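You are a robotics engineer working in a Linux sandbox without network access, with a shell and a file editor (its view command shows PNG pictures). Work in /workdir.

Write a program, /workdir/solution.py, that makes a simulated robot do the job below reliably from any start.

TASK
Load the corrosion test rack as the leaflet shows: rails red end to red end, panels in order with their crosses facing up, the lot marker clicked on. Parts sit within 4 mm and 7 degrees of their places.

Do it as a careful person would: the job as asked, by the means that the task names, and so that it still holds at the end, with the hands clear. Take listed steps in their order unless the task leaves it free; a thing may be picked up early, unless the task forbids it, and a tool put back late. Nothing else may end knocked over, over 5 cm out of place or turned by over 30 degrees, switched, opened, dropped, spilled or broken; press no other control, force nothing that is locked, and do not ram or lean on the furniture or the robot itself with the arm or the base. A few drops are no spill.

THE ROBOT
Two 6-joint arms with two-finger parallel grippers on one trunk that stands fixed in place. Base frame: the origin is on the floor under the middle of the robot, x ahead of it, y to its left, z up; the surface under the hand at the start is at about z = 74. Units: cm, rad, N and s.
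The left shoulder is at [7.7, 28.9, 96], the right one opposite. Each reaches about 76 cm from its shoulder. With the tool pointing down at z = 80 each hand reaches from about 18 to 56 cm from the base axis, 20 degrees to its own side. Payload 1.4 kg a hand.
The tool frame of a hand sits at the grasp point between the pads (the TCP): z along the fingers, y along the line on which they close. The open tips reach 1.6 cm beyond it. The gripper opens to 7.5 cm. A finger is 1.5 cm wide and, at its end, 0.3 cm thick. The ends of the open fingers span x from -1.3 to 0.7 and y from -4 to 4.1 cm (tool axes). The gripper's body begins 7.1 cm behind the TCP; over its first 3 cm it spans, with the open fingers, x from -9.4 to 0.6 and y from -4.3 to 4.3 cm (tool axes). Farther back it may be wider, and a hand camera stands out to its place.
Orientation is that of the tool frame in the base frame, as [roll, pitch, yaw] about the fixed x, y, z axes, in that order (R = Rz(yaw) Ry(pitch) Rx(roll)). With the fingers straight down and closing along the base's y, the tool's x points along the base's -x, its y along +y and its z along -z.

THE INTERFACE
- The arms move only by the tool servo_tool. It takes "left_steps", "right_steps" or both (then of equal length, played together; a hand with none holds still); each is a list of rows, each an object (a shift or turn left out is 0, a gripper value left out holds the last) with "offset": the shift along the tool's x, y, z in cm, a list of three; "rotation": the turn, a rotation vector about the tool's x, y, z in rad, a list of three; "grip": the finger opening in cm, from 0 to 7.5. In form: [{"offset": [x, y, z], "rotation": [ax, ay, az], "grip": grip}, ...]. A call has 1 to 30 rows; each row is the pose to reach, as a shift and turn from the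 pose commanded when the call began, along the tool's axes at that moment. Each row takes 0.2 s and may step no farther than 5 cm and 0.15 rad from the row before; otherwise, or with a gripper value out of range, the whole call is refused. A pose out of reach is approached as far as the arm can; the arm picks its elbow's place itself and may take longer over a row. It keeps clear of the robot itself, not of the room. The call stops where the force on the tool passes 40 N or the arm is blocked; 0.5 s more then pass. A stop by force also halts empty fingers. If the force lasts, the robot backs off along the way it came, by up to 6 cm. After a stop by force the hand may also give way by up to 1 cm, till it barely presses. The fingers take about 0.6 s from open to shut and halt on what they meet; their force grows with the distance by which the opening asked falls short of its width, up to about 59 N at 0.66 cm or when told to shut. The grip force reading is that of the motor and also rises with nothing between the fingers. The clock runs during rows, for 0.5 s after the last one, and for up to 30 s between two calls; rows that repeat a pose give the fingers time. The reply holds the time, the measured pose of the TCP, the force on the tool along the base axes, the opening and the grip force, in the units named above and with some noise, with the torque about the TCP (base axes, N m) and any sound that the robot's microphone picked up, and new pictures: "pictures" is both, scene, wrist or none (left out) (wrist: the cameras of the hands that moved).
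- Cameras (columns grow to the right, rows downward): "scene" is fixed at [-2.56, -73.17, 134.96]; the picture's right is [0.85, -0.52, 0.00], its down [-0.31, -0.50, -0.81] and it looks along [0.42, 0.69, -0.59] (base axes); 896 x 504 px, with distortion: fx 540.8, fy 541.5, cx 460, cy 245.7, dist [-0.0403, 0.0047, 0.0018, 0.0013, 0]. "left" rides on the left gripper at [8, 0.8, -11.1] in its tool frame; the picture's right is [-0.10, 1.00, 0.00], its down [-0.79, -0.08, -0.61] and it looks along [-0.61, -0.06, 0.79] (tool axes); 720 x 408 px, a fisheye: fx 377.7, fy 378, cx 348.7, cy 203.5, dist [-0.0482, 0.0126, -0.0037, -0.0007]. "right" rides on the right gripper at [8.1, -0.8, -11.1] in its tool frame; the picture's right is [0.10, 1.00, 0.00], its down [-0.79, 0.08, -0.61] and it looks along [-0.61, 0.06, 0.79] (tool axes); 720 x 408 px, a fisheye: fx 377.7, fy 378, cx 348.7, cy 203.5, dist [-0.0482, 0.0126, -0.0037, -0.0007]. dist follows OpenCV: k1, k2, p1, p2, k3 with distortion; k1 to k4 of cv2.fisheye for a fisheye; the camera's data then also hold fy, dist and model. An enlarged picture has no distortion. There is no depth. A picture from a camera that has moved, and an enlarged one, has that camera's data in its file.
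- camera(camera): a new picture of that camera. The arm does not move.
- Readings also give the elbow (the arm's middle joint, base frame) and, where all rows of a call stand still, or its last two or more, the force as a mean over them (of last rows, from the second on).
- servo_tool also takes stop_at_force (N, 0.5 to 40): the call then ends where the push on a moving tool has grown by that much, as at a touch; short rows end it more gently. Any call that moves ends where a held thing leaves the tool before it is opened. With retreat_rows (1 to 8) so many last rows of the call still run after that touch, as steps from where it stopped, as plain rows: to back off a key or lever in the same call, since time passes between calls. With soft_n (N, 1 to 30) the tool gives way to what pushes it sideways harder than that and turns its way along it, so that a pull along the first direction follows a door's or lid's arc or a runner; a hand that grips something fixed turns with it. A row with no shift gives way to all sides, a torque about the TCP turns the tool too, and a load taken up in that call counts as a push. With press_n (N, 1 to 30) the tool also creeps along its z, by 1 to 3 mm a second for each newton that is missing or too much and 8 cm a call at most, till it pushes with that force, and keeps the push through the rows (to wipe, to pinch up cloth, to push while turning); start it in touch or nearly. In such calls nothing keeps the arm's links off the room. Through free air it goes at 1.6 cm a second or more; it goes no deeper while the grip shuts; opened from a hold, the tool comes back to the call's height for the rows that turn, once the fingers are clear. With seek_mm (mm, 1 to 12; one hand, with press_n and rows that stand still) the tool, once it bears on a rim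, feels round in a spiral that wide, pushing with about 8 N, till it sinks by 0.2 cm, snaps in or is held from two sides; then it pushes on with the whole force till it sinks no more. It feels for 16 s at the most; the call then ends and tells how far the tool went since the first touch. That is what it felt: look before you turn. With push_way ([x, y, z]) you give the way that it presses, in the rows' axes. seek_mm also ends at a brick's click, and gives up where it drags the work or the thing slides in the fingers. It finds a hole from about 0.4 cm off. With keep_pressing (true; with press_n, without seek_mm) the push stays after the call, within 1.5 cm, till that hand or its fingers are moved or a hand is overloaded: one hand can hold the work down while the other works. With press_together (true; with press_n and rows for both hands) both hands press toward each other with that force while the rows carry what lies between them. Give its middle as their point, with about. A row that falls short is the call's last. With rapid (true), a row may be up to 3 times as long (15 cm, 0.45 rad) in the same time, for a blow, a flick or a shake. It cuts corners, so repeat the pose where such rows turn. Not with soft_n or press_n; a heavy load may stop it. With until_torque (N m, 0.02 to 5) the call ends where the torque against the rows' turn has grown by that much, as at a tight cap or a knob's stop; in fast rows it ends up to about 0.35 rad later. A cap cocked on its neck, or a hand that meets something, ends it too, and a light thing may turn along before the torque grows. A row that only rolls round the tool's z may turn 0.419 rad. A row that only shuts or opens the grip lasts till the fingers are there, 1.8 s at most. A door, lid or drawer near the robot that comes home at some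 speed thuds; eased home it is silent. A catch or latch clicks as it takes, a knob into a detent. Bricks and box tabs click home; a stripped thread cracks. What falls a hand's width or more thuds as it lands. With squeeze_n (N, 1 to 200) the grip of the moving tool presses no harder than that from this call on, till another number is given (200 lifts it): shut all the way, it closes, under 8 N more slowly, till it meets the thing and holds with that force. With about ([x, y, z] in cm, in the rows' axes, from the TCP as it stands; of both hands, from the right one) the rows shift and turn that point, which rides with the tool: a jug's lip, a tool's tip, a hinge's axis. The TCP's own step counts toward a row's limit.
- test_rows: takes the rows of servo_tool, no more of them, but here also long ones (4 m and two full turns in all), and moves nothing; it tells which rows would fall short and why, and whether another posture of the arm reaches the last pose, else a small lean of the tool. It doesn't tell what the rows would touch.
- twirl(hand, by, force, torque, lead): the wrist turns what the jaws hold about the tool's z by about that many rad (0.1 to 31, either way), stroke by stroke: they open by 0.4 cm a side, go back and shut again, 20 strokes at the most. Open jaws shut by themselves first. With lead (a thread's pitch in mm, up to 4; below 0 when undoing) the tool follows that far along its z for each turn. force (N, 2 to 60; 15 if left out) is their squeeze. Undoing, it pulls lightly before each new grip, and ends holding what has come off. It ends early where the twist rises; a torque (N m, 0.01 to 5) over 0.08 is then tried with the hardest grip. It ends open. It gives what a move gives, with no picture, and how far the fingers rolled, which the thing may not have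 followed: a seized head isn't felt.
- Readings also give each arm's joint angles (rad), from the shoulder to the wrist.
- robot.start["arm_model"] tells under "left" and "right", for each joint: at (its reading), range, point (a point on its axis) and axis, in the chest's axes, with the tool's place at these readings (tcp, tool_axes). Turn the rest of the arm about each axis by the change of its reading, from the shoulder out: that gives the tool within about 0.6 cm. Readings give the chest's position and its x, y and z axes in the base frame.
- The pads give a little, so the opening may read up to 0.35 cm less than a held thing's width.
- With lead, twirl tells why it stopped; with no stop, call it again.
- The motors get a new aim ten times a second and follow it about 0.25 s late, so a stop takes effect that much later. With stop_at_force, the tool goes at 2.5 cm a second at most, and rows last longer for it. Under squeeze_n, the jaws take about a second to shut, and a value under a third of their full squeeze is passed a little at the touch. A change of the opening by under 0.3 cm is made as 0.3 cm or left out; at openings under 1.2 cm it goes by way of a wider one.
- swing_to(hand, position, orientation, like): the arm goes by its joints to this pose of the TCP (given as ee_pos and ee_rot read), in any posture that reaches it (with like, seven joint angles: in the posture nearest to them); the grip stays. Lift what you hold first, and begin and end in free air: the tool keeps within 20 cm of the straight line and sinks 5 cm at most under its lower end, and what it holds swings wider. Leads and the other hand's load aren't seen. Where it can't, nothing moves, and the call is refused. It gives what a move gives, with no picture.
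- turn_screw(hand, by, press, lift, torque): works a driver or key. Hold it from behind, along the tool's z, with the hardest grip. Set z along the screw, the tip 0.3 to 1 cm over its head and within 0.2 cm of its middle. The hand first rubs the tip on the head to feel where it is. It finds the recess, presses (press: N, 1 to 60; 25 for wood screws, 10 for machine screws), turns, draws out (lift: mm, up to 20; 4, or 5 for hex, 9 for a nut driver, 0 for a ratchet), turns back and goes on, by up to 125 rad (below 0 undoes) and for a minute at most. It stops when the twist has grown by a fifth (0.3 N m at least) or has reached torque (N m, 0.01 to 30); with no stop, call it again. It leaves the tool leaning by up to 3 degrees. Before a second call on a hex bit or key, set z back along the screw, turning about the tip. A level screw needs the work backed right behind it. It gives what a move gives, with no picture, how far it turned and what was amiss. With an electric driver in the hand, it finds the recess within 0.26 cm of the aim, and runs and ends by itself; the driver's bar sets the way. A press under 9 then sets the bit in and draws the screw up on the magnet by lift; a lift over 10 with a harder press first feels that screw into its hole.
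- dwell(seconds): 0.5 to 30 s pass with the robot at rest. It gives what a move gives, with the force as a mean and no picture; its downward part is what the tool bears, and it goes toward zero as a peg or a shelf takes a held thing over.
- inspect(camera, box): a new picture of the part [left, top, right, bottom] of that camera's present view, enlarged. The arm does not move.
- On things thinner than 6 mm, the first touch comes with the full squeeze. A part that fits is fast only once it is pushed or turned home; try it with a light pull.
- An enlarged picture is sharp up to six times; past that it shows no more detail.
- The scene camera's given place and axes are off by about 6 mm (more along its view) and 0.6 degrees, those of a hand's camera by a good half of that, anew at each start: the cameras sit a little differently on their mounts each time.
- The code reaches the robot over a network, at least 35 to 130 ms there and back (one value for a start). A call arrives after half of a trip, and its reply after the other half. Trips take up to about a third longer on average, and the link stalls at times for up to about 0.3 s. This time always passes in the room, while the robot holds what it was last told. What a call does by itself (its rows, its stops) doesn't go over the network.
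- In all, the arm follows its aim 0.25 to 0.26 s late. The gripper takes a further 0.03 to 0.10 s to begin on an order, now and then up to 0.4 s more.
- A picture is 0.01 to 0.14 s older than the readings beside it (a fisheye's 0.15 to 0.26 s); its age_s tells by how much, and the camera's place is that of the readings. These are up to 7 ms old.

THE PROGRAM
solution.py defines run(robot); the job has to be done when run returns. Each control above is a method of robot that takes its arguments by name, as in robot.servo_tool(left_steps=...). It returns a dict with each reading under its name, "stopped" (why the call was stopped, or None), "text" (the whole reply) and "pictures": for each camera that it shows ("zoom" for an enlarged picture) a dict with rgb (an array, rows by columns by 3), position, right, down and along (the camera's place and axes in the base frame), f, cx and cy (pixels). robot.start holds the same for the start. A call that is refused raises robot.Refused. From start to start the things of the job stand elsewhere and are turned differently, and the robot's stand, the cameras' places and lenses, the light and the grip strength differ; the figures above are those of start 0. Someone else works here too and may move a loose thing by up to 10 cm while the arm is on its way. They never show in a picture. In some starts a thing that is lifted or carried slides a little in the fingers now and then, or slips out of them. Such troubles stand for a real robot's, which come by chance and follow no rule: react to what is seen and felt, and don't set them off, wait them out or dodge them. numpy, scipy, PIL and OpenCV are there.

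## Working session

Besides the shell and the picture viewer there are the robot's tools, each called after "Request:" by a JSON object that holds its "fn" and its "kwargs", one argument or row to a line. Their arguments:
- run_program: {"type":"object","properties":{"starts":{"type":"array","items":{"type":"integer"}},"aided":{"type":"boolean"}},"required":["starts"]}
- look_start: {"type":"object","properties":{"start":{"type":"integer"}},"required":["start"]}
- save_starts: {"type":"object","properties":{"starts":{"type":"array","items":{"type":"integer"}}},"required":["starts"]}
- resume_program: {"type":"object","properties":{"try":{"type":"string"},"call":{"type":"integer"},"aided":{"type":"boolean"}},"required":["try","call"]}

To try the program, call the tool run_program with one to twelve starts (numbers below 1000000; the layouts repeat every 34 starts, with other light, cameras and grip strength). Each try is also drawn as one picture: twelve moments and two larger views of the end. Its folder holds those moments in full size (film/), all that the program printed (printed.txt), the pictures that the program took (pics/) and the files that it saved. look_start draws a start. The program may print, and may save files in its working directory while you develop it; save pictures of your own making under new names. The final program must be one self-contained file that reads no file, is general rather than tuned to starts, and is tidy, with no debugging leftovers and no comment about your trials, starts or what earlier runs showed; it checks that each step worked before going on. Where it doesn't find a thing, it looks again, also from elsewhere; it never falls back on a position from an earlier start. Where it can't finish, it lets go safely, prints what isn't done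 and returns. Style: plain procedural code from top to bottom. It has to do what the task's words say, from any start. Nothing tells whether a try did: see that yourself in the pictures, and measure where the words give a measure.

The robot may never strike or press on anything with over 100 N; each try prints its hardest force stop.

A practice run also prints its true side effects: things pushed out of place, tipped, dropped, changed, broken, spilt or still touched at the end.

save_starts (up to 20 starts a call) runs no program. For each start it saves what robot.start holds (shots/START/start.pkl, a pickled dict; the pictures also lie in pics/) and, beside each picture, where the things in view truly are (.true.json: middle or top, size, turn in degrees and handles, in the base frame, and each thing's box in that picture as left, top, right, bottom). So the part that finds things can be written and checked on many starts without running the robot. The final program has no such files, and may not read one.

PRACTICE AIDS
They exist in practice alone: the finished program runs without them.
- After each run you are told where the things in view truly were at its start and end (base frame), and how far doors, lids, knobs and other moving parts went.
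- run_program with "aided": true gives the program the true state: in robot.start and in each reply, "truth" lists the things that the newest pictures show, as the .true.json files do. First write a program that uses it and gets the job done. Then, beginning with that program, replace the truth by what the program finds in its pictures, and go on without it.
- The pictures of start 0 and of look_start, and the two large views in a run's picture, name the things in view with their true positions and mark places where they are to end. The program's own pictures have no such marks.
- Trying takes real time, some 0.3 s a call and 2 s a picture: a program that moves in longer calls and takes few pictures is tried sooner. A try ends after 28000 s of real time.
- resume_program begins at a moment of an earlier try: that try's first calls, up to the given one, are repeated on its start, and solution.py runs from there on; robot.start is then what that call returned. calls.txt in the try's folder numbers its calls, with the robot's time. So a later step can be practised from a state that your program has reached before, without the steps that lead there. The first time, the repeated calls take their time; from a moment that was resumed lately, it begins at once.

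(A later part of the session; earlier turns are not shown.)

```bash
cd /workdir; nproc; cat layouts.txt | cut -c1-260; cat dev/t10.py
```

```text
2
--- 0
   black oxide test panel [49.7, -32.1, 78.9] [0.3, 5.0, 7.5] 180.0 0
   blue painted test pane [43.0, 14.0, 78.9] [0.3, 5.0, 7.5] 180.0 0
   copper plated test pan [50.0, 5.9, 78.9] [0.3, 5.0, 7.5] 0.0 0
   corrosion test kit boa [39.8, -13.0, 75.3] [70.0, 32.0, 2.6] -90.0 0
   green painted test pan [36.0, 6.0, 78.9] [0.3, 5.0, 7.5] 180.0 0
   leaflet                [72.1, -8.9, 87.3] [42.0, 19.3, 26.5] -99.0 0
   lot marker             [27.3, -44.2, 76.1] [1.8, 1.8, 2.6] -47.0 90
   panel rack base        [41.8, -13.0, 77.4] [25.0, 6.6, 4.4] -90.0 0
   slotted rail           [28.3, -15.3, 76.7] [20.0, 0.8, 3.0] -78.0 0
   slotted rail           [58.6, -8.6, 74.4] [20.0, 0.8, 3.0] 82.0 90
   yellow painted test pa [35.7, -32.0, 78.9] [0.3, 5.0, 7.5] 0.0 0
   zinc plated test panel [42.6, -40.0, 78.9] [0.3, 5.0, 7.5] 180.0 0
   others: ['red banana plug', 'yellow banana plug']
--- 1
   black oxide test panel [55.2, -28.1, 78.9] [0.3, 5.0, 7.5] 179.0 0
   blue painted test pane [48.7, 18.0, 78.9] [0.3, 5.0, 7.5] 179.0 0
   copper plated test pan [55.6, 9.9, 78.9] [0.3, 5.0, 7.5] -1.0 0
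   green painted test pan [41.6, 10.1, 78.9] [0.3, 5.0, 7.5] 179.0 0
   lot marker             [43.9, -34.7, 76.1] [1.8, 1.8, 2.6] 103.0 90
   panel rack base        [47.4, -9.0, 77.4] [25.0, 6.6, 4.4] -91.0 0
   slotted rail           [37.9, -8.9, 76.7] [20.0, 0.8, 3.0] -91.0 0
   slotted rail           [56.9, -9.1, 76.7] [20.0, 0.8, 3.0] 89.0 0
   yellow painted test pa [41.2, -27.9, 78.9] [0.3, 5.0, 7.5] -1.0 0
   zinc plated test panel [48.1, -36.0, 78.9] [0.3, 5.0, 7.5] 179.0 0
   others: ['black banana plug', 'red banana plug', 'yellow banana plug']
--- 2
   black oxide test panel [50.4, -38.2, 78.9] [0.3, 5.0, 7.5] -179.0 0
   blue painted test pane [43.0, 7.8, 78.9] [0.3, 5.0, 7.5] -179.0 0
   copper plated test pan [50.0, -0.2, 78.9] [0.3, 5.0, 7.5] 1.0 0
   corrosion test kit boa [40.2, -19.3, 75.3] [70.0, 32.0, 2.6] -89.0 0
   green painted test pan [36.0, -0.3, 78.9] [0.3, 5.0, 7.5] -179.0 0
   leaflet                [71.0, -10.9, 87.3] [42.0, 19.3, 26.5] -85.0 0
   lot marker             [28.5, -39.3, 76.1] [1.8, 1.8, 2.6] 97.0 90
   panel rack base        [42.2, -19.2, 77.4] [25.0, 6.6, 4.4] -89.0 0
   slotted rail           [32.7, -19.3, 76.7] [20.0, 0.8, 3.0] -89.0 0
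   slotted rail           [51.7, -19.2, 76.7] [20.0, 0.8, 3.0] 91.0 0
   yellow painted test pa [36.4, -38.3, 78.9] [0.3, 5.0, 7.5] 1.0 0
   zinc plated test panel [43.5, -46.2, 78.9] [0.3, 5.0, 7.5] -179.0 0
   others: ['red banana plug', 'yellow banana plug']
--- 3
   black oxide test panel [59.7, -33.7, 78.9] [0.3, 5.0, 7.5] -179.0 0
   blue painted test pane [52.1, 12.2, 78.9] [0.3, 5.0, 7.5] -179.0 0
   copper plated test pan [59.2, 4.3, 78.9] [0.3, 5.0, 7.5] 1.0 0
   corrosion test kit boa [49.4, -14.9, 75.3] [70.0, 32.0, 2.6] -89.0 0
   green painted test pan [45.2, 4.1, 78.9] [0.3, 5.0, 7.5] -179.0 0
   lot marker             [44.0, -39.5, 76.1] [1.8, 1.8, 2.6] -134.0 90
   panel rack base        [36.5, -7.1, 77.4] [25.0, 6.6, 4.4] 89.0 0
   slotted rail           [41.9, -15.0, 76.7] [20.0, 0.8, 3.0] -89.0 0
   slotted rail           [60.9, -14.7, 76.7] [20.0, 0.8, 3.0] 91.0 0
   yellow painted test pa [45.7, -33.9, 78.9] [0.3, 5.0, 7.5] 1.0 0
   zinc plated test panel [52.8, -41.8, 78.9] [0.3, 5.0, 7.5] -179.0 0
   others: ['black banana plug', 'green banana plug']
--- 4
   black oxide test panel [44.8, -38.0, 78.9] [0.3, 5.0, 7.5] -180.0 0
   blue painted test pane [37.6, 8.0, 78.9] [0.3, 5.0, 7.5] -180.0 0
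   copper plated test pan [44.6, 0.0, 78.9] [0.3, 5.0, 7.5] 0.0 0
   corrosion test kit boa [34.7, -19.0, 75.3] [70.0, 32.0, 2.6] -90.0 0
   green painted test pan [30.6, 0.0, 78.9] [0.3, 5.0, 7.5] -180.0 0
   leaflet                [65.3, -17.3, 87.3] [42.0, 19.3, 26.5] -82.0 0
   lot marker             [25.0, -45.2, 76.1] [1.8, 1.8, 2.6] 155.0 90
   panel rack base        [36.7, -19.0, 77.4] [25.0, 6.6, 4.4] -90.0 0
   slotted rail           [27.2, -19.0, 76.7] [20.0, 0.8, 3.0] -90.0 0
   slotted rail           [46.2, -19.0, 76.7] [20.0, 0.8, 3.0] 90.0 0
   yellow painted test pa [30.8, -38.0, 78.9] [0.3, 5.0, 7.5] 0.0 0
   zinc plated test panel [37.8, -46.0, 78.9] [0.3, 5.0, 7.5] -180.0 0
   others: ['red banana plug', 'yellow banana plug']
--- 5
   black oxide test panel [50.7, -27.5, 78.9] [0.3, 5.0, 7.5] -179.0 0
   blue painted test pane [42.6, 18.4, 78.9] [0.3, 5.0, 7.5] -179.0 0
   copper plated test pan [49.8, 10.5, 78.9] [0.3, 5.0, 7.5] 1.0 0
   corrosion test kit boa [40.2, -8.7, 75.3] [70.0, 32.0, 2.6] -89.0 0
   green painted test pan [35.8, 10.2, 78.9] [0.3, 5.0, 7.5] -179.0 0
   leaflet                [71.7, -14.6, 87.3] [42.0, 19.3, 26.5] -91.0 0
   lot marker             [29.5, -34.6, 76.1] [1.8, 1.8, 2.6] -53.0 90
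   panel rack base        [42.2, -8.7, 77.4] [25.0, 6.6, 4.4] -89.0 0
   slotted rail           [35.6, -10.8, 76.7] [20.0, 0.8, 3.0] 95.0 0
   slotted rail           [51.7, -8.4, 76.7] [20.0, 0.8, 3.0] 91.0 0
   yellow painted test pa [36.7, -27.8, 78.9] [0.3, 5.0, 7.5] 1.0 0
   zinc plated test panel [43.9, -35.6, 78.9] [0.3, 5.0, 7.5] -179.0 0
   others: ['red banana plug', 'yellow banana plug']
--- 6
   black oxide test panel [54.4, -32.4, 78.9] [0.3, 5.0, 7.5] 179.0 0
   blue painted test pane [48.0, 13.7, 78.9] [0.3, 5.0, 7.5] 179.0 0
   copper plated test pan [54.9, 5.6, 78.9] [0.3, 5.0, 7.5] -1.0 0
   corrosion test kit boa [44.6, -13.2, 75.3] [70.0, 32.0, 2.6] -91.0 0
   green painted test pan [40.9, 5.8, 78.9] [0.3, 5.0, 7.5] 179.0 0
   lot marker             [26.0, -22.9, 74.9] [1.8, 1.8, 2.6] -149.0 90
   panel rack base        [46.6, -13.3, 77.4] [25.0, 6.6, 4.4] -91.0 0
   slotted rail           [37.1, -13.2, 76.7] [20.0, 0.8, 3.0] -91.0 0
   slotted rail           [56.1, -13.4, 76.7] [20.0, 0.8, 3.0] 89.0 0
   yellow painted test pa [40.4, -32.2, 78.9] [0.3, 5.0, 7.5] -1.0 0
   zinc plated test panel [47.3, -40.3, 78.9] [0.3, 5.0, 7.5] 179.0 0
   others: ['red banana plug']
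--- 7
   black oxide test panel [45.1, -38.1, 78.9] [0.3, 5.0, 7.5] 179.0 0
   blue painted test pane [39.0, 8.1, 78.9] [0.3, 5.0, 7.5] 179.0 0
   copper plated test pan [45.8, -0.1, 78.9] [0.3, 5.0, 7.5] -1.0 0
   corrosion test kit boa [35.4, -18.9, 75.3] [70.0, 32.0, 2.6] -91.0 0
   green painted test pan [31.8, 0.2, 78.9] [0.3, 5.0, 7.5] 179.0 0
   leaflet                [65.4, -9.8, 87.3] [42.0, 19.3, 26.5] -94.0 0
   lot marker             [24.4, -45.7, 76.1] [1.8, 1.8, 2.6] -124.0 90
   panel rack base        [39.8, -24.0, 77.4] [25.0, 6.6, 4.4] -92.0 0
   slotted rail           [27.9, -18.7, 76.7] [20.0, 0.8, 3.0] -91.0 0
   slotted rail           [49.8, -18.9, 76.7] [20.0, 0.8, 3.0] 91.0 0
   yellow painted test pa [31.1, -37.8, 78.9] [0.3, 5.0, 7.5] -1.0 0
   zinc plated test panel [37.9, -45.9, 78.9] [0.3, 5.0, 7.5] 179.0 0
   others: ['black banana plug', 'red banana plug', 'yellow banana plug']
--- 8
   black oxide test panel [55.1, -37.8, 78.9] [0.3, 5.0, 7.5] -179.0 0
   blue painted test pane [47.4, 8.1, 78.9] [0.3, 5.0, 7.5] -179.0 0
   copper plated test pan [54.6, 0.2, 78.9] [0.3, 5.0, 7.5] 1.0 0
   green painted test pan [40.6, 0.0, 78.9] [0.3, 5.0, 7.5] -179.0 0
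   lot marker             [41.1, -44.7, 76.1] [1.8, 1.8, 2.6] 55.0 90
   panel rack base        [49.2, -17.5, 77.4] [25.0, 6.6, 4.4] -95.0 0
   slotted rail           [37.3, -19.0, 76.7] [20.0, 0.8, 3.0] -89.0 0
   slotted rail           [56.3, -18.8, 76.7] [20.0, 0.8, 3.0] 91.0 0
   yellow painted test pa [41.1, -38.0, 78.9] [0.3, 5.0, 7.5] 1.0 0
   zinc plated test panel [48.2, -45.9, 78.9] [0.3, 5.0, 7.5] -179.0 0
   others: ['black banana plug', 'red banana plug', 'yellow banana plug']
--- 9
   black oxide test panel [49.9, -33.1, 78.9] [0.3, 5.0, 7.5] 178.0 0
   blue painted test pane [44.3, 13.1, 78.9] [0.3, 5.0, 7.5] 178.0 0
   copper plated test pan [51.1, 4.9, 78.9] [0.3, 5.0, 7.5] -2.0 0
   corrosion test kit boa [40.5, -13.8, 75.3] [70.0, 32.0, 2.6] -92.0 0
   green painted test pan [37.1, 5.3, 78.9] [0.3, 5.0, 7.5] 178.0 0
   leaflet                [71.1, -10.6, 87.3] [42.0, 19.3, 26.5] -94.0 0
   lot marker             [26.0, -47.0, 76.1] [1.8, 1.8, 2.6] -74.0 90
   panel rack base        [42.5, -13.8, 77.4] [25.0, 6.6, 4.4] -92.0 0
   slotted rail           [33.0, -13.5, 76.7] [20.0, 0.8, 3.0] -92.0 0
   slotted rail           [54.7, -9.5, 76.7] [20.0, 0.8, 3.0] -87.0 0
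   yellow painted test pa [35.9, -32.6, 78.9] [0.3, 5.0, 7.5] -2.0 0
   zinc plated test panel [42.6, -40.9, 78.9] [0.3, 5.0, 7.5] 178.0 0
   others: ['red banana plug', 'yellow banana plug']
--- 10
   black oxide test panel [50.7, -33.8, 78.9] [0.3, 5.0, 7.5] -179.0 0
   blue painted test pane [42.8, 12.0, 78.9] [0.3, 5.0, 7.5] -179.0 0
   copper plated test pan [50.0, 4.2, 78.9] [0.3, 5.0, 7.5] 1.0 0
   corrosion test kit boa [40.3, -15.0, 75.3] [70.0, 32.0, 2.6] -89.0 0
   green painted test pan [36.0, 3.9, 78.9] [0.3, 5.0, 7.5] -179.0 0
   lot marker             [31.1, -47.5, 76.1] [1.8, 1.8, 2.6] 3.0 90
   panel rack base        [42.3, -15.0, 77.4] [25.0, 6.6, 4.4] -89.0 0
   slotted rail           [32.8, -15.2, 76.7] [20.0, 0.8, 3.0] -89.0 0
   slotted rail           [51.8, -14.8, 76.7] [20.0, 0.8, 3.0] 91.0 0
   yellow painted test pa [36.7, -34.1, 78.9] [0.3, 5.0, 7.5] 1.0 0
   zinc plated test panel [43.8, -42.0, 78.9] [0.3, 5.0, 7.5] -179.0 0
   others: ['black banana plug', 'green banana plug', 'red banana plug']
--- 11
   black oxide test panel [52.9, -38.5, 78.9] [0.3, 5.0, 7.5] 179.0 0
   blue painted test pane [46.5, 7.6, 78.9] [0.3, 5.0, 7.5] 179.0 0
   copper plated test pan [53.4, -0.5, 78.9] [0.3, 5.0, 7.5] -1.0 0
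   corrosion test kit boa [43.2, -19.4, 75.3] [70.0, 32.0, 2.6] -91.0 0
   green painted test pan [39.4, -0.4, 78.9] [0.3, 5.0, 7.5] 179.0 0
   leaflet                [74.0, -27.2, 87.3] [42.0, 19.3, 26.5] -82.0 0
   lot marker             [32.7, -48.7, 76.1] [1.8, 1.8, 2.6] -155.0 90
   panel rack base        [28.5, -12.3, 77.4] [25.0, 6.6, 4.4] -100.0 0
   slotted rail           [35.7, -19.3, 76.7] [20.0, 0.8, 3.0] -91.0 0
   slotted rail           [54.7, -19.5, 76.7] [20.0, 0.8, 3.0] 89.0 0
   yellow painted test pa [38.9, -38.3, 78.9] [0.3, 5.0, 7.5] -1.0 0
   zinc plated test panel [45.9, -46.4, 78.9] [0.3, 5.0, 7.5] 179.0 0
   others: ['red banana plug', 'yellow banana plug']
--- 12
   black oxide test panel [45.0, -32.9, 78.9] [0.3, 5.0, 7.5] -178.0 0
   blue painted test pane [36.3, 12.8, 78.9] [0.3, 5.0, 7.5] -178.0 0
   copper plated test pan [43.6, 5.1, 78.9] [0.3, 5.0, 7.5] 2.0 0
   corrosion test kit boa [34.3, -14.3, 75.3] [70.0, 32.0, 2.6] -88.0 0
   green painted test pan [29.6, 4.6, 78.9] [0.3, 5.0, 7.5] -178.0 0
   leaflet                [63.3, -14.7, 87.3] [42.0, 19.3, 26.5] -89.0 0
   lot marker             [19.1, -18.5, 76.1] [1.8, 1.8, 2.6] 5.0 90
   panel rack base        [36.3, -14.2, 77.4] [25.0, 6.6, 4.4] -88.0 0
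   slotted rail           [26.8, -14.5, 76.7] [20.0, 0.8, 3.0] -88.0 0
   slotted rail           [45.8, -13.8, 76.7] [20.0, 0.8, 3.0] 92.0 0
   yellow painted test pa [31.0, -33.4, 78.9] [0.3, 5.0, 7.5] 2.0 0
   zinc plated test panel [38.3, -41.1, 78.9] [0.3, 5.0, 7.5] -178.0 0
   others: ['red banana plug', 'yellow banana plug']
--- 13
   black oxide test panel [49.5, -38.3, 78.9] [0.3, 5.0, 7.5] -178.0 0
   blue painted test pane [41.2, 7.5, 78.9] [0.3, 5.0, 7.5] -178.0 0
   copper plated test pan [48.4, -0.3, 78.9] [0.3, 5.0, 7.5] 2.0 0
   corrosion test kit boa [38.9, -19.6, 75.3] [70.0, 32.0, 2.6] -88.0 0
   green painted test pan [34.4, -0.7, 78.9] [0.3, 5.0, 7.5] -178.0 0
   leaflet                [71.9, -10.6, 87.3] [42.0, 19.3, 26.5] -98.0 0
   lot marker             [23.1, -20.0, 76.1] [1.8, 1.8, 2.6] 171.0 90
   panel rack base        [42.7, -13.0, 77.4] [25.0, 6.6, 4.4] -88.0 0
   slotted rail           [35.1, -22.1, 76.7] [20.0, 0.8, 3.0] 97.0 0
   slotted rail           [50.4, -19.2, 76.7] [20.0, 0.8, 3.0] 92.0 0
   yellow painted test pa [35.5, -38.7, 78.9] [0.3, 5.0, 7.5] 2.0 0
   zinc plated test panel [42.7, -46.5, 78.9] [0.3, 5.0, 7.5] -178.0 0
   others: ['red banana plug', 'yellow banana plug']
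--- 14
   black oxide test panel [54.5, -33.0, 78.9] [0.3, 5.0, 7.5] 180.0 0
   blue painted test pane [47.5, 13.0, 78.9] [0.3, 5.0, 7.5] 180.0 0
   copper plated test pan [54.5, 5.0, 78.9] [0.3, 5.0, 7.5] 0.0 0
   corrosion test kit boa [44.5, -14.0, 75.3] [70.0, 32.0, 2.6] -90.0 0
   green painted test pan [40.5, 5.0, 78.9] [0.3, 5.0, 7.5] 180.0 0
   lot marker             [37.8, -44.7, 76.1] [1.8, 1.8, 2.6] -10.0 90
   panel rack base        [46.5, -14.0, 77.4] [25.0, 6.6, 4.4] -90.0 0
   slotted rail           [37.0, -14.0, 76.7] [20.0, 0.8, 3.0] -90.0 0
   slotted rail           [56.0, -14.0, 76.7] [20.0, 0.8, 3.0] 90.0 0
   yellow painted test pa [40.5, -33.0, 78.9] [0.3, 5.0, 7.5] 0.0 0
   zinc plated test panel [47.5, -41.0, 78.9] [0.3, 5.0, 7.5] 180.0 0
   others: ['red banana plug']
--- 15
   black oxide test panel [55.0, -41.8, 78.9] [0.3, 5.0, 7.5] 180.0 0
   blue painted test pane [48.2, 4.2, 78.9] [0.3, 5.0, 7.5] 180.0 0
   copper plated test pan [55.1, -3.8, 78.9] [0.3, 5.0, 7.5] 0.0 0
   corrosion test kit boa [45.1, -22.8, 75.3] [70.0, 32.0, 2.6] -90.0 0
   green painted test pan [41.1, -3.8, 78.9] [0.3, 5.0, 7.5] 180.0 0
   lot marker             [39.0, -55.0, 76.1] [1.8, 1.8, 2.6] 59.0 90
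   panel rack base        [47.1, -22.8, 77.4] [25.0, 6.6, 4.4] -90.0 0
   slotted rail           [35.0, -19.8, 76.7] [20.0, 0.8, 3.0] 96.0 0
   slotted rail           [61.0, -23.2, 76.7] [20.0, 0.8, 3.0] 87.0 0
   yellow painted test pa [41.0, -41.8, 78.9] [0.3, 5.0, 7.5] 0.0 0
   zinc plated test panel [48.0, -49.8, 78.9] [0.3, 5.0, 7.5] 180.0 0
   others: ['red banana plug', 'yellow banana plug']
--- 16
   black oxide test panel [53.7, -33.3, 78.9] [0.3, 5.0, 7.5] 177.0 0
   blue painted test pane [49.1, 13.0, 78.9] [0.3, 5.0, 7.5] 177.0 0
   copper plated test pan [55.7, 4.6, 78.9] [0.3, 5.0, 7.5] -3.0 0
   green painted test pan [41.7, 5.4, 78.9] [0.3, 5.0, 7.5] 177.0 0
   lot marker             [32.4, -47.7, 76.1] [1.8, 1.8, 2.6] 2.0 90
   panel rack base        [46.4, -17.4, 77.4] [25.0, 6.6, 4.4] -99.0 0
   slotted rail           [37.2, -13.4, 76.7] [20.0, 0.8, 3.0] -93.0 0
   slotted rail           [56.2, -14.4, 76.7] [20.0, 0.8, 3.0] 87.0 0
   yellow painted test pa [39.7, -32.6, 78.9] [0.3, 5.0, 7.5] -3.0 0
   zinc plated test panel [46.3, -40.9, 78.9] [0.3, 5.0, 7.5] 177.0 0
   others: ['black banana plug', 'red banana plug', 'yellow banana plug']
--- 17
   black oxide test panel [45.6, -28.1, 78.9] [0.3, 5.0, 7.5] -179.0 0
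   blue painted test pane [37.5, 17.7, 78.9] [0.3, 5.0, 7.5] -179.0 0
   copper plated test pan [44.7, 9.9, 78.9] [0.3, 5.0, 7.5] 1.0 0
   corrosion test kit boa [35.1, -9.3, 75.3] [70.0, 32.0, 2.6] -89.0 0
   green painted test pan [30.7, 9.6, 78.9] [0.3, 5.0, 7.5] -179.0 0
   lot marker             [29.3, -44.4, 76.1] [1.8, 1.8, 2.6] -10.0 89
   panel rack base        [37.1, -9.3, 77.4] [25.0, 6.6, 4.4] -89.0 0
< truncated lines 237-247 >
...] -135.0 0
   leaflet                [59.9, 56.0, 87.3] [42.0, 19.3, 26.5] -34.0 0
   lot marker             [54.6, 12.9, 76.1] [1.8, 1.8, 2.6] 149.0 90
   panel rack base        [43.0, 5.9, 77.4] [25.0, 6.6, 4.4] 141.0 0
   slotted rail           [40.4, 28.3, 76.7] [20.0, 0.8, 3.0] -50.0 0
   slotted rail           [48.3, 37.0, 76.7] [20.0, 0.8, 3.0] 135.0 0
   yellow painted test pa [51.0, 12.6, 78.9] [0.3, 5.0, 7.5] 45.0 0
   zinc plated test panel [61.6, 12.0, 78.9] [0.3, 5.0, 7.5] -135.0 0
   others: ['red banana plug']
--- 19
   black oxide test panel [54.5, -43.6, 78.9] [0.3, 5.0, 7.5] -180.0 0
   blue painted test pane [47.2, 2.4, 78.9] [0.3, 5.0, 7.5] -180.0 0
   copper plated test pan [54.3, -5.6, 78.9] [0.3, 5.0, 7.5] 0.0 0
   corrosion test kit boa [44.4, -24.6, 75.3] [70.0, 32.0, 2.6] -90.0 0
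   green painted test pan [40.3, -5.6, 78.9] [0.3, 5.0, 7.5] -180.0 0
   lot marker             [39.4, -57.9, 76.1] [1.8, 1.8, 2.6] -68.0 90
   panel rack base        [46.4, -24.6, 77.4] [25.0, 6.6, 4.4] -90.0 0
   slotted rail           [36.9, -24.7, 76.7] [20.0, 0.8, 3.0] -90.0 0
   slotted rail           [52.4, -23.0, 76.7] [20.0, 0.8, 3.0] 85.0 0
   yellow painted test pa [40.5, -43.6, 78.9] [0.3, 5.0, 7.5] 0.0 0
   zinc plated test panel [47.5, -51.6, 78.9] [0.3, 5.0, 7.5] -180.0 0
   others: ['red banana plug', 'yellow banana plug']
--- 20
   black oxide test panel [58.1, -28.2, 78.9] [0.3, 5.0, 7.5] 180.0 0
   blue painted test pane [51.4, 17.9, 78.9] [0.3, 5.0, 7.5] 180.0 0
   copper plated test pan [58.3, 9.8, 78.9] [0.3, 5.0, 7.5] 0.0 0
   corrosion test kit boa [48.2, -9.1, 75.3] [70.0, 32.0, 2.6] -90.0 0
   green painted test pan [44.3, 9.9, 78.9] [0.3, 5.0, 7.5] 180.0 0
   lot marker             [35.3, -31.0, 76.1] [1.8, 1.8, 2.6] 13.0 90
   panel rack base        [34.3, -1.8, 77.4] [25.0, 6.6, 4.4] 91.0 0
   slotted rail           [40.7, -9.1, 76.7] [20.0, 0.8, 3.0] -90.0 0
   slotted rail           [61.9, -11.5, 76.7] [20.0, 0.8, 3.0] 89.0 0
   yellow painted test pa [44.1, -28.1, 78.9] [0.3, 5.0, 7.5] 0.0 0
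   zinc plated test panel [51.0, -36.1, 78.9] [0.3, 5.0, 7.5] 180.0 0
   others: ['black banana plug', 'red banana plug', 'yellow banana plug']
--- 21
   black oxide test panel [60.4, -33.4, 78.9] [0.3, 5.0, 7.5] 179.0 0
   blue painted test pane [54.2, 12.7, 78.9] [0.3, 5.0, 7.5] 179.0 0
   copper plated test pan [61.1, 4.6, 78.9] [0.3, 5.0, 7.5] -1.0 0
   corrosion test kit boa [50.8, -14.3, 75.3] [70.0, 32.0, 2.6] -91.0 0
   green painted test pan [47.1, 4.8, 78.9] [0.3, 5.0, 7.5] 179.0 0
   lot marker             [37.3, -48.2, 76.1] [1.8, 1.8, 2.6] -2.0 90
   panel rack base        [52.8, -14.3, 77.4] [25.0, 6.6, 4.4] -91.0 0
   slotted rail           [43.3, -14.1, 76.7] [20.0, 0.8, 3.0] -91.0 0
   slotted rail           [62.3, -14.5, 76.7] [20.0, 0.8, 3.0] 89.0 0
   yellow painted test pa [46.4, -33.2, 78.9] [0.3, 5.0, 7.5] -1.0 0
   zinc plated test panel [53.3, -41.3, 78.9] [0.3, 5.0, 7.5] 179.0 0
   others: ['red banana plug', 'yellow banana plug']
--- 22
   black oxide test panel [49.9, -22.1, 78.9] [0.3, 5.0, 7.5] -180.0 0
   blue painted test pane [42.6, 23.8, 78.9] [0.3, 5.0, 7.5] -180.0 0
   copper plated test pan [49.6, 15.9, 78.9] [0.3, 5.0, 7.5] 0.0 0
   corrosion test kit boa [39.8, -3.2, 75.3] [70.0, 32.0, 2.6] -90.0 0
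   green painted test pan [35.6, 15.8, 78.9] [0.3, 5.0, 7.5] -180.0 0
   leaflet                [70.5, -10.4, 87.3] [42.0, 19.3, 26.5] -85.0 0
   lot marker             [24.3, -4.9, 76.1] [1.8, 1.8, 2.6] 124.0 90
   panel rack base        [41.8, -3.2, 77.4] [25.0, 6.6, 4.4] -90.0 0
   slotted rail           [34.8, -6.5, 76.7] [20.0, 0.8, 3.0] -84.0 0
   slotted rail           [54.5, -4.8, 76.7] [20.0, 0.8, 3.0] -92.0 0
   yellow painted test pa [35.9, -22.2, 78.9] [0.3, 5.0, 7.5] 0.0 0
   zinc plated test panel [42.9, -30.2, 78.9] [0.3, 5.0, 7.5] -180.0 0
   others: ['black banana plug', 'red banana plug', 'yellow banana plug']
--- 23
   black oxide test panel [54.7, -27.3, 78.9] [0.3, 5.0, 7.5] -180.0 0
   blue painted test pane [47.5, 18.7, 78.9] [0.3, 5.0, 7.5] -180.0 0
   copper plated test pan [54.5, 10.7, 78.9] [0.3, 5.0, 7.5] 0.0 0
   green painted test pan [40.5, 10.6, 78.9] [0.3, 5.0, 7.5] -180.0 0
   lot marker             [33.3, -35.8, 76.1] [1.8, 1.8, 2.6] -150.0 90
   panel rack base        [28.0, -4.8, 76.9] [25.0, 6.6, 4.4] 92.0 14
   slotted rail           [37.1, -8.4, 76.7] [20.0, 0.8, 3.0] -90.0 0
   slotted rail           [56.1, -8.3, 76.7] [20.0, 0.8, 3.0] 90.0 0
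   yellow painted test pa [40.7, -27.4, 78.9] [0.3, 5.0, 7.5] 0.0 0
   zinc plated test panel [47.7, -35.3, 78.9] [0.3, 5.0, 7.5] -180.0 0
   others: ['black banana plug', 'red banana plug', 'yellow banana plug']
--- 24
   black oxide test panel [75.0, -8.2, 78.9] [0.3, 5.0, 7.5] -135.0 0
   blue painted test pane [37.7, 19.6, 78.9] [0.3, 5.0, 7.5] -135.0 0
   copper plated test pan [48.3, 18.8, 78.9] [0.3, 5.0, 7.5] 45.0 0
   corrosion test kit boa [54.6, -1.7, 75.3] [70.0, 32.0, 2.6] -45.0 0
   green painted test pan [38.3, 9.0, 78.9] [0.3, 5.0, 7.5] -135.0 0
   lot marker             [72.3, -24.3, 76.1] [1.8, 1.8, 2.6] 84.0 90
   panel rack base        [42.1, -10.5, 77.4] [25.0, 6.6, 4.4] 139.0 0
   slotted rail           [49.2, -7.0, 76.7] [20.0, 0.8, 3.0] -45.0 0
   slotted rail           [62.7, 6.4, 76.7] [20.0, 0.8, 3.0] 135.0 0
   yellow painted test pa [65.1, -18.0, 78.9] [0.3, 5.0, 7.5] 45.0 0
   zinc plated test panel [75.7, -18.8, 78.9] [0.3, 5.0, 7.5] -135.0 0
   others: ['red banana plug', 'red test lead', 'yellow banana plug']
--- 25
   black oxide test panel [54.5, -33.0, 78.9] [0.3, 5.0, 7.5] 180.0 0
   blue painted test pane [47.5, 13.0, 78.9] [0.3, 5.0, 7.5] 180.0 0
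   copper plated test pan [54.5, 5.0, 78.9] [0.3, 5.0, 7.5] 0.0 0
   corrosion test kit boa [44.5, -14.0, 75.3] [70.0, 32.0, 2.6] -90.0 0
   green painted test pan [40.5, 5.0, 78.9] [0.3, 5.0, 7.5] 180.0 0
   lot marker             [41.9, -39.4, 76.1] [1.8, 1.8, 2.6] 18.0 90
   panel rack base        [46.5, -14.0, 77.4] [25.0, 6.6, 4.4] -90.0 0
   slotted rail           [37.0, -14.0, 76.7] [20.0, 0.8, 3.0] -90.0 0
   slotted rail           [56.0, -14.0, 76.7] [20.0, 0.8, 3.0] 90.0 0
   yellow painted test pa [40.5, -33.0, 78.9] [0.3, 5.0, 7.5] 0.0 0
   zinc plated test panel [47.5, -41.0, 78.9] [0.3, 5.0, 7.5] 180.0 0
   others: ['red banana plug', 'yellow banana plug']
--- 26
   black oxide test panel [44.5, -28.0, 78.9] [0.3, 5.0, 7.5] 180.0 0
   blue painted test pane [37.5, 18.0, 78.9] [0.3, 5.0, 7.5] 180.0 0
   copper plated test pan [44.5, 10.0, 78.9] [0.3, 5.0, 7.5] 0.0 0
   corrosion test kit boa [34.5, -9.0, 75.3] [70.0, 32.0, 2.6] -90.0 0
   green painted test pan [30.5, 10.0, 78.9] [0.3, 5.0, 7.5] 180.0 0
   lot marker             [20.4, -10.7, 76.1] [1.8, 1.8, 2.6] 76.0 90
   panel rack base        [36.5, -9.0, 77.4] [25.0, 6.6, 4.4] -90.0 0
   slotted rail           [27.0, -9.0, 76.7] [20.0, 0.8, 3.0] -90.0 0
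   slotted rail           [46.0, -9.0, 76.7] [20.0, 0.8, 3.0] 90.0 0
   yellow painted test pa [30.5, -28.0, 78.9] [0.3, 5.0, 7.5] 0.0 0
   zinc plated test panel [37.5, -36.0, 78.9] [0.3, 5.0, 7.5] 180.0 0
   others: ['red banana plug', 'red test lead', 'yellow banana plug']
--- 27
   black oxide test panel [50.1, -34.1, 78.9] [0.3, 5.0, 7.5] 179.0 0
   blue painted test pane [44.2, 12.1, 78.9] [0.3, 5.0, 7.5] 179.0 0
   copper plated test pan [51.0, 3.9, 78.9] [0.3, 5.0, 7.5] -1.0 0
   corrosion test kit boa [40.5, -14.9, 75.3] [70.0, 32.0, 2.6] -91.0 0
   green painted test pan [37.0, 4.2, 78.9] [0.3, 5.0, 7.5] 179.0 0
   leaflet                [70.4, -13.5, 87.3] [42.0, 19.3, 26.5] -87.0 0
   lot marker             [31.6, -54.9, 74.9] [1.8, 1.8, 2.6] 89.0 90
   panel rack base        [42.8, -18.9, 77.4] [25.0, 6.6, 4.4] 93.0 0
   slotted rail           [33.0, -14.7, 76.7] [20.0, 0.8, 3.0] -91.0 0
   slotted rail           [52.0, -15.1, 76.7] [20.0, 0.8, 3.0] 89.0 0
   yellow painted test pa [36.1, -33.8, 78.9] [0.3, 5.0, 7.5] -1.0 0
   zinc plated test panel [42.9, -41.9, 78.9] [0.3, 5.0, 7.5] 179.0 0
   others: ['red banana plug', 'yellow banana plug']
--- 28
   black oxide test panel [55.0, -39.1, 78.9] [0.3, 5.0, 7.5] 178.0 0
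   blue painted test pane [49.2, 7.1, 78.9] [0.3, 5.0, 7.5] 178.0 0
   copper plated test pan [56.0, -1.1, 78.9] [0.3, 5.0, 7.5] -2.0 0
   corrosion test kit boa [45.5, -19.9, 75.3] [70.0, 32.0, 2.6] -92.0 0
   green painted test pan [42.0, -0.8, 78.9] [0.3, 5.0, 7.5] 178.0 0
   lot marker             [34.4, -41.8, 76.1] [1.8, 1.8, 2.6] 0.0 90
   panel rack base        [47.5, -19.9, 77.4] [25.0, 6.6, 4.4] -92.0 0
   slotted rail           [41.3, -16.0, 76.7] [20.0, 0.8, 3.0] 83.0 0
   slotted rail           [57.0, -20.2, 76.7] [20.0, 0.8, 3.0] 88.0 0
   yellow painted test pa [41.0, -38.7, 78.9] [0.3, 5.0, 7.5] -2.0 0
   zinc plated test panel [47.8, -46.9, 78.9] [0.3, 5.0, 7.5] 178.0 0
   others: ['black banana plug', 'red banana plug']
--- 29
   black oxide test panel [49.5, -28.0, 78.9] [0.3, 5.0, 7.5] 180.0 0
   blue painted test pane [42.5, 18.0, 78.9] [0.3, 5.0, 7.5] 180.0 0
   copper plated test pan [49.5, 10.0, 78.9] [0.3, 5.0, 7.5] 0.0 0
   corrosion test kit boa [39.5, -9.0, 75.3] [70.0, 32.0, 2.6] -90.0 0
   green painted test pan [35.5, 10.0, 78.9] [0.3, 5.0, 7.5] 180.0 0
   leaflet                [72.4, -16.0, 87.3] [42.0, 19.3, 26.5] -89.0 0
   lot marker             [27.7, -39.2, 76.1] [1.8, 1.8, 2.6] 73.0 90
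   panel rack base        [41.5, -9.0, 77.4] [25.0, 6.6, 4.4] -90.0 0
   slotted rail           [32.0, -9.0, 76.7] [20.0, 0.8, 3.0] -90.0 0
   slotted rail           [58.6, -10.3, 74.4] [20.0, 0.8, 3.0] 98.0 90
   yellow painted test pa [35.5, -28.0, 78.9] [0.3, 5.0, 7.5] 0.0 0
   zinc plated test panel [42.5, -36.0, 78.9] [0.3, 5.0, 7.5] 180.0 0
   others: ['red banana plug', 'yellow banana plug']
--- 30
   black oxide test panel [57.9, -28.1, 78.9] [0.3, 5.0, 7.5] 178.0 0
   blue painted test pane [52.2, 18.1, 78.9] [0.3, 5.0, 7.5] 178.0 0
   copper plated test pan [58.9, 9.9, 78.9] [0.3, 5.0, 7.5] -2.0 0
   corrosion test kit boa [48.4, -8.8, 75.3] [70.0, 32.0, 2.6] -92.0 0
   green painted test pan [45.0, 10.3, 78.9] [0.3, 5.0, 7.5] 178.0 0
   lot marker             [33.8, -13.2, 76.1] [1.8, 1.8, 2.6] -44.0 90
   panel rack base        [52.4, -17.8, 77.4] [25.0, 6.6, 4.4] 92.0 0
   slotted rail           [40.9, -8.6, 76.7] [20.0, 0.8, 3.0] -92.0 0
   slotted rail           [59.9, -9.1, 76.7] [20.0, 0.8, 3.0] 88.0 0
   yellow painted test pa [43.9, -27.7, 78.9] [0.3, 5.0, 7.5] -2.0 0
   zinc plated test panel [50.7, -35.9, 78.9] [0.3, 5.0, 7.5] 178.0 0
   others: ['black banana plug', 'green banana plug', 'red banana plug']
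--- 31
   black oxide test panel [44.9, -23.9, 78.9] [0.3, 5.0, 7.5] 178.0 0
   blue painted test pane [39.5, 22.3, 78.9] [0.3, 5.0, 7.5] 178.0 0
   copper plated test pan [46.2, 14.1, 78.9] [0.3, 5.0, 7.5] -2.0 0
   corrosion test kit boa [35.6, -4.5, 75.3] [70.0, 32.0, 2.6] -92.0 0
   green painted test pan [32.2, 14.6, 78.9] [0.3, 5.0, 7.5] 178.0 0
   lot marker             [20.0, -30.0, 76.1] [1.8, 1.8, 2.6] -2.0 90
   panel rack base        [37.6, -4.6, 77.4] [25.0, 6.6, 4.4] -92.0 0
   slotted rail           [28.1, -4.3, 76.7] [20.0, 0.8, 3.0] -92.0 0
   slotted rail           [47.1, -4.9, 76.7] [20.0, 0.8, 3.0] 88.0 0
   yellow painted test pa [30.9, -23.4, 78.9] [0.3, 5.0, 7.5] -2.0 0
   zinc plated test panel [37.6, -31.6, 78.9] [0.3, 5.0, 7.5] 178.0 0
   others: ['black banana plug', 'green banana plug', 'red banana plug']
--- 32
   black oxide test panel [54.3, -42.9, 78.9] [0.3, 5.0, 7.5] 179.0 0
   blue painted test pane [47.8, 3.2, 78.9] [0.3, 5.0, 7.5] 179.0 0
   copper plated test pan [54.7, -4.9, 78.9] [0.3, 5.0, 7.5] -1.0 0
   corrosion test kit boa [44.5, -23.8, 75.3] [70.0, 32.0, 2.6] -91.0 0
   green painted test pan [40.7, -4.8, 78.9] [0.3, 5.0, 7.5] 179.0 0
   lot marker             [43.3, -54.1, 76.1] [1.8, 1.8, 2.6] -24.0 90
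   panel rack base        [46.5, -23.8, 77.4] [25.0, 6.6, 4.4] -91.0 0
   slotted rail           [37.0, -23.7, 76.7] [20.0, 0.8, 3.0] -91.0 0
   slotted rail           [56.0, -23.9, 76.7] [20.0, 0.8, 3.0] 89.0 0
   yellow painted test pa [40.3, -42.8, 78.9] [0.3, 5.0, 7.5] -1.0 0
   zinc plated test panel [47.2, -50.8, 78.9] [0.3, 5.0, 7.5] 179.0 0
   others: ['red banana plug', 'yellow banana plug']
--- 33
   black oxide test panel [54.5, -33.0, 78.9] [0.3, 5.0, 7.5] 180.0 0
   blue painted test pane [47.5, 13.0, 78.9] [0.3, 5.0, 7.5] 180.0 0
   copper plated test pan [54.5, 5.0, 78.9] [0.3, 5.0, 7.5] 0.0 0
   corrosion test kit boa [44.5, -14.0, 75.3] [70.0, 32.0, 2.6] -90.0 0
   green painted test pan [40.5, 5.0, 78.9] [0.3, 5.0, 7.5] 180.0 0
   lot marker             [38.5, -47.7, 76.1] [1.8, 1.8, 2.6] 3.0 90
   panel rack base        [46.5, -14.0, 77.4] [25.0, 6.6, 4.4] -90.0 0
   slotted rail           [37.0, -14.0, 76.7] [20.0, 0.8, 3.0] -90.0 0
   slotted rail           [60.4, -10.1, 76.7] [20.0, 0.8, 3.0] 101.0 0
   yellow painted test pa [40.5, -33.0, 78.9] [0.3, 5.0, 7.5] 0.0 0
   zinc plated test panel [47.5, -41.0, 78.9] [0.3, 5.0, 7.5] 180.0 0
   others: ['red banana plug', 'yellow banana plug']
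exec(open('/workdir/dev/lib.py').read())
def desc(st,name):
    t=''
    if 'grasp' in st:
        g=st['grasp'];t='%s%d'%({.3:'f',.8:'f',5:'e',3:'t',1.8:'',6.55:''}[st['width']],round(np.degrees(np.arccos(-g[2,2]))))
        if 'lean' in st and name in RAILS and st['lean'][1,2]:t+='~%d'%abs(np.degrees(st['lean'][1,2]))
    return {'pick':st['hand'][0].upper(),'place':'','rest':'_','hand over':'>'}[st['do']]+t
for s in map(int,sys.argv[1:]):
    t0=time.time();st=pickle.load(open(f'shots/{s}/start.pkl','rb'));setup(st);STATE['setbacks']=0
    for n,t in load_truth(s).items():THINGS[n]=new_thing(n,t['pose'])
    THINGS['marker']['pose']=frame(THINGS['marker']['pose'][:3,3],RANDOM.uniform(0,6.3)*Z)@frame(turn=np.pi/2*Y)
    out=[]
    for name in ('base',)*(not base_is_steady())+RAILS+PANELS+('marker',):
        th=THINGS[name];txt='';goals=steady_poses() if name=='base' else THINGS['base']['pose']@seats_of(name)
        for k in range(8):
            try:p=plan(name,goals)
            except Stuck:txt+='!!!';th.update(pose=goals[0],hand=None,seated=True);break
            txt+=desc(p,name)
            if k==0:c=p['cost']
            if p['do']=='pick':th.update(hand=p['hand'],hold=inv(p['grasp']),width=p['width']);ARMS[p['hand']]['opening']=p['width']
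            elif p['do']=='hand over':th.update(hand=OTHER[p['hand']],hold=inv(p['grasp']),width=p['width']);ARMS[th['hand']]['opening']=p['width']
            else:
                if name=='base':txt+='base%.1f'%apart(th['pose'],p['goal'])[0]
                th.update(hand=None,pose=p['goal'],seated=p['do']=='place' and name!='base')
                if p['do']=='place':break
        out.append(txt)
    print(s,*out,'%.0fs'%(time.time()-t0),flush=True)
```

```bash
cd /workdir; ./lg 012_start2 'inserted\|seat check' 140; timeout 550 python3 dev/t10.py $(seq 0 33)
```

```text
  92.1 inserted [ 0.04 -0.    0.13] [-0.   -0.13  0.31]
  97.6 seat check first rail [0.77] [227] [0.   0.01 0.03] [-0.02 -0.03  0.04]
 156.1 inserted [0.1  0.26 1.79] [ 0.56 -1.23  0.03]
 190.9 inserted [0.11 0.05 0.02] [ 0.18 -0.38  0.01]
 196.3 seat check second rail [0.75] [212] [0.04 0.02 0.  ] [-0.02 -0.04  0.02]
 235.7 inserted [ 0.02  0.03 -0.04] [ 0.1  -0.08 -0.19]
 241.0 seat check zinc [0.72] [62] [-0.04 -0.01  0.01] [ 0.07 -1.96 -0.18]
 278.1 inserted [-0.03  0.03  0.  ] [0.27 0.06 0.04]
 283.4 seat check copper [0.85] [76] [-0.01 -0.   -0.01] [ 0.35 -2.17 -0.24]
 322.4 inserted [0.02 0.14 0.62] [ 0.61 -0.06  0.03]
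 345.8 inserted [ 0.02 -0.11  0.16] [ 0.05 -0.02 -0.04]
 351.6 seat check black [0.79] [97] [0.03 0.   0.  ] [ 0.3  -2.45 -0.42]
 405.6 inserted [-0.01  0.12 -0.1 ] [0.3  0.22 0.02]
 411.0 seat check blue [0.8] [68] [ 0.03  0.01 -0.01] [ 0.33 -1.15  0.54]
 473.3 inserted [ 0.1  -0.01  0.01] [-0.   -0.18 -0.23]
 478.4 seat check yellow [0.82] [103] [ 0.08 -0.   -0.  ] [ 0.1  -1.05  0.  ]
 530.5 inserted [0.06 0.21 0.1 ] [ 0.35 -0.17 -0.14]
 536.0 seat check green [0.81] [53] [ 0.01  0.   -0.01] [ 0.05 -0.28  0.18]
 641.8 inserted [ 0.36 -0.05  1.07] [-0.12 -3.47 -1.54]
 676.5 inserted [ 0.17 -0.12  1.01] [-0.31 -3.07 -1.27]
 711.4 inserted [ 0.2  -0.16  0.98] [-0.73 -3.33 -1.39]
 746.1 inserted [ 0.06 -0.07  1.03] [-0.38 -2.56 -1.49]
0 Rf0 !!! Rf30 Rf45 Rf30 Lf15 Rf15 Lf30 R54 7s
1 Rf15 Rf15~5 Rf45 Le30 Re30 Lf30 Rf30 Lf30 R90_R54 2s
2 Rf0 Rf0 Rf30 Rf30 Rf15 Lf30 Rf15 Re15 R54 1s
3 Rf15~5 Rf0~11 Rf0 Lf60 Re30>f90>f0 Rf60 Rf15 Rf30 R90_R62 4s
4 Rf0 Rf0 Rf15 Rf30 Rf15 Lf30 Rf0 Lf30 R90_R54 2s
5 Rf15 Rf15 Rf30 Lf0 Rf30 Lf15 Rf15 Lf30 R62 1s
6 Rf15 Rf15 Rf30 Rf60 Rf30 Lf30 Rf15 Lf45 !!! 1s
7 Rf0 Rf0 Rf15 Rf30 Rf15 Lf45 Rf0 Re15 R62 1s
8 Rf0 Rf15 Rf30 Rf45 Rf30 Lf45 Rf15 Re15 R38 1s
9 Rf0 Rf15 Rf30 Rf45 Rf30 Lf30 Rf15 Lf30 R54 1s
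10 Rf0 Rf0 Rf30 Rf45 Rf15 Lf30 Rf15 Lf30 R54 1s
11 R0base1.9 Rf0 Rf0 Rf30 Lf15 Rf15 Lf15 Rf15 Lf15 R62 1s
12 Rf0 Rf15 Rf30 Rf30 Rf15 Lf15 Rf15 Lf30 !!! 1s
13 Rf0 Rf0 Rf30 Rf30 Rf15 Lf15 Rf15 Lf30 R75_R46 2s
14 Rf0 Rf15 Rf30 Rf60 Rf30 Lf30 Rf15 Lf45 R90_R54 2s
15 Rf0 Rf15~5 Rf30 Rf45 Rf30 Lf45 Rf15 Re15 R90_R46 2s
16 Rf0 Rf15 Rf30 Rf60 Rf30 Lf30 Rf15 Lf45 R62 1s
17 Rf15 Rf0 Rf30 Lf15 Rf15 Lf15 Rf15 Lf15 R54 1s
18 L15base1.7 Lf0_Lf0 Lf15 Lf60>f45 Lf45>f45 Le30 Lf45>f45 Re45>f120>f30 Le15 !!! 3s
19 Rf0 Rf0 Rf30 Rf45 Rf30 Lf60 Rf0 Re15 R46 1s
20 R15base1.2 Rf0 Rf15~11 Rf0 Lf60 Re30>f90>f0 Le30 Rf0 Rf30 R54 1s
21 Rf15 Rf0~11 Rf45 !!! Re30>f120>f30 Lf45 Rf30 Lf45 R38 1s
22 Rf0 Rf15 Rf45 Lf0 Rf30 Lf15 Rf30 Lf15 R46 1s
23 R0base3.2 Rf0 Rf15 Rf0 Lf30 Rf15 Lf15 Rf0 Rf30 R90_L54 2s
24 R15base2.0 Rf0 Lf15~11 !!! Lf0!!! !!! Re45 Rf60 Re15 !!! 1s
25 Rf0 Rf15 Rf30 Rf60 Rf30 Lf30 Rf15 Lf45 R90_R54 2s
26 Rf0 Rf15 Rf30 Lf15 Rf15 Lf15 Rf15 Lf15 R105_R46 2s
27 Rf0 Rf0 Rf0 Re30 Rf15 Rf45 Rf15 Rf15 R54 1s
28 Rf0 Rf15 Rf30 Rf45 Rf30 Lf45 Rf15 Re15 R62 1s
29 Rf0 Rt90~11>f45 Rf30 Lf0 Rf30 Lf15 Rf15 Lf30 R54 3s
30 Rf0 Rf15~5 Rf15 !!! Re15 Rf60 Rf15 Rf30 R54 1s
31 Rf0 Rf0 Rf45 Lf0 Rf30 Lf15 Rf30 Lf15 !!! 1s
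32 Rf0 Rf0 Rf30 Rf45 Rf30 Lf45 Rf15 Re15 R90_R62 1s
33 Rf0 Rf15~11 Rf30 Rf60 Rf30 Lf30 Rf15 Lf45 R62 1s
```

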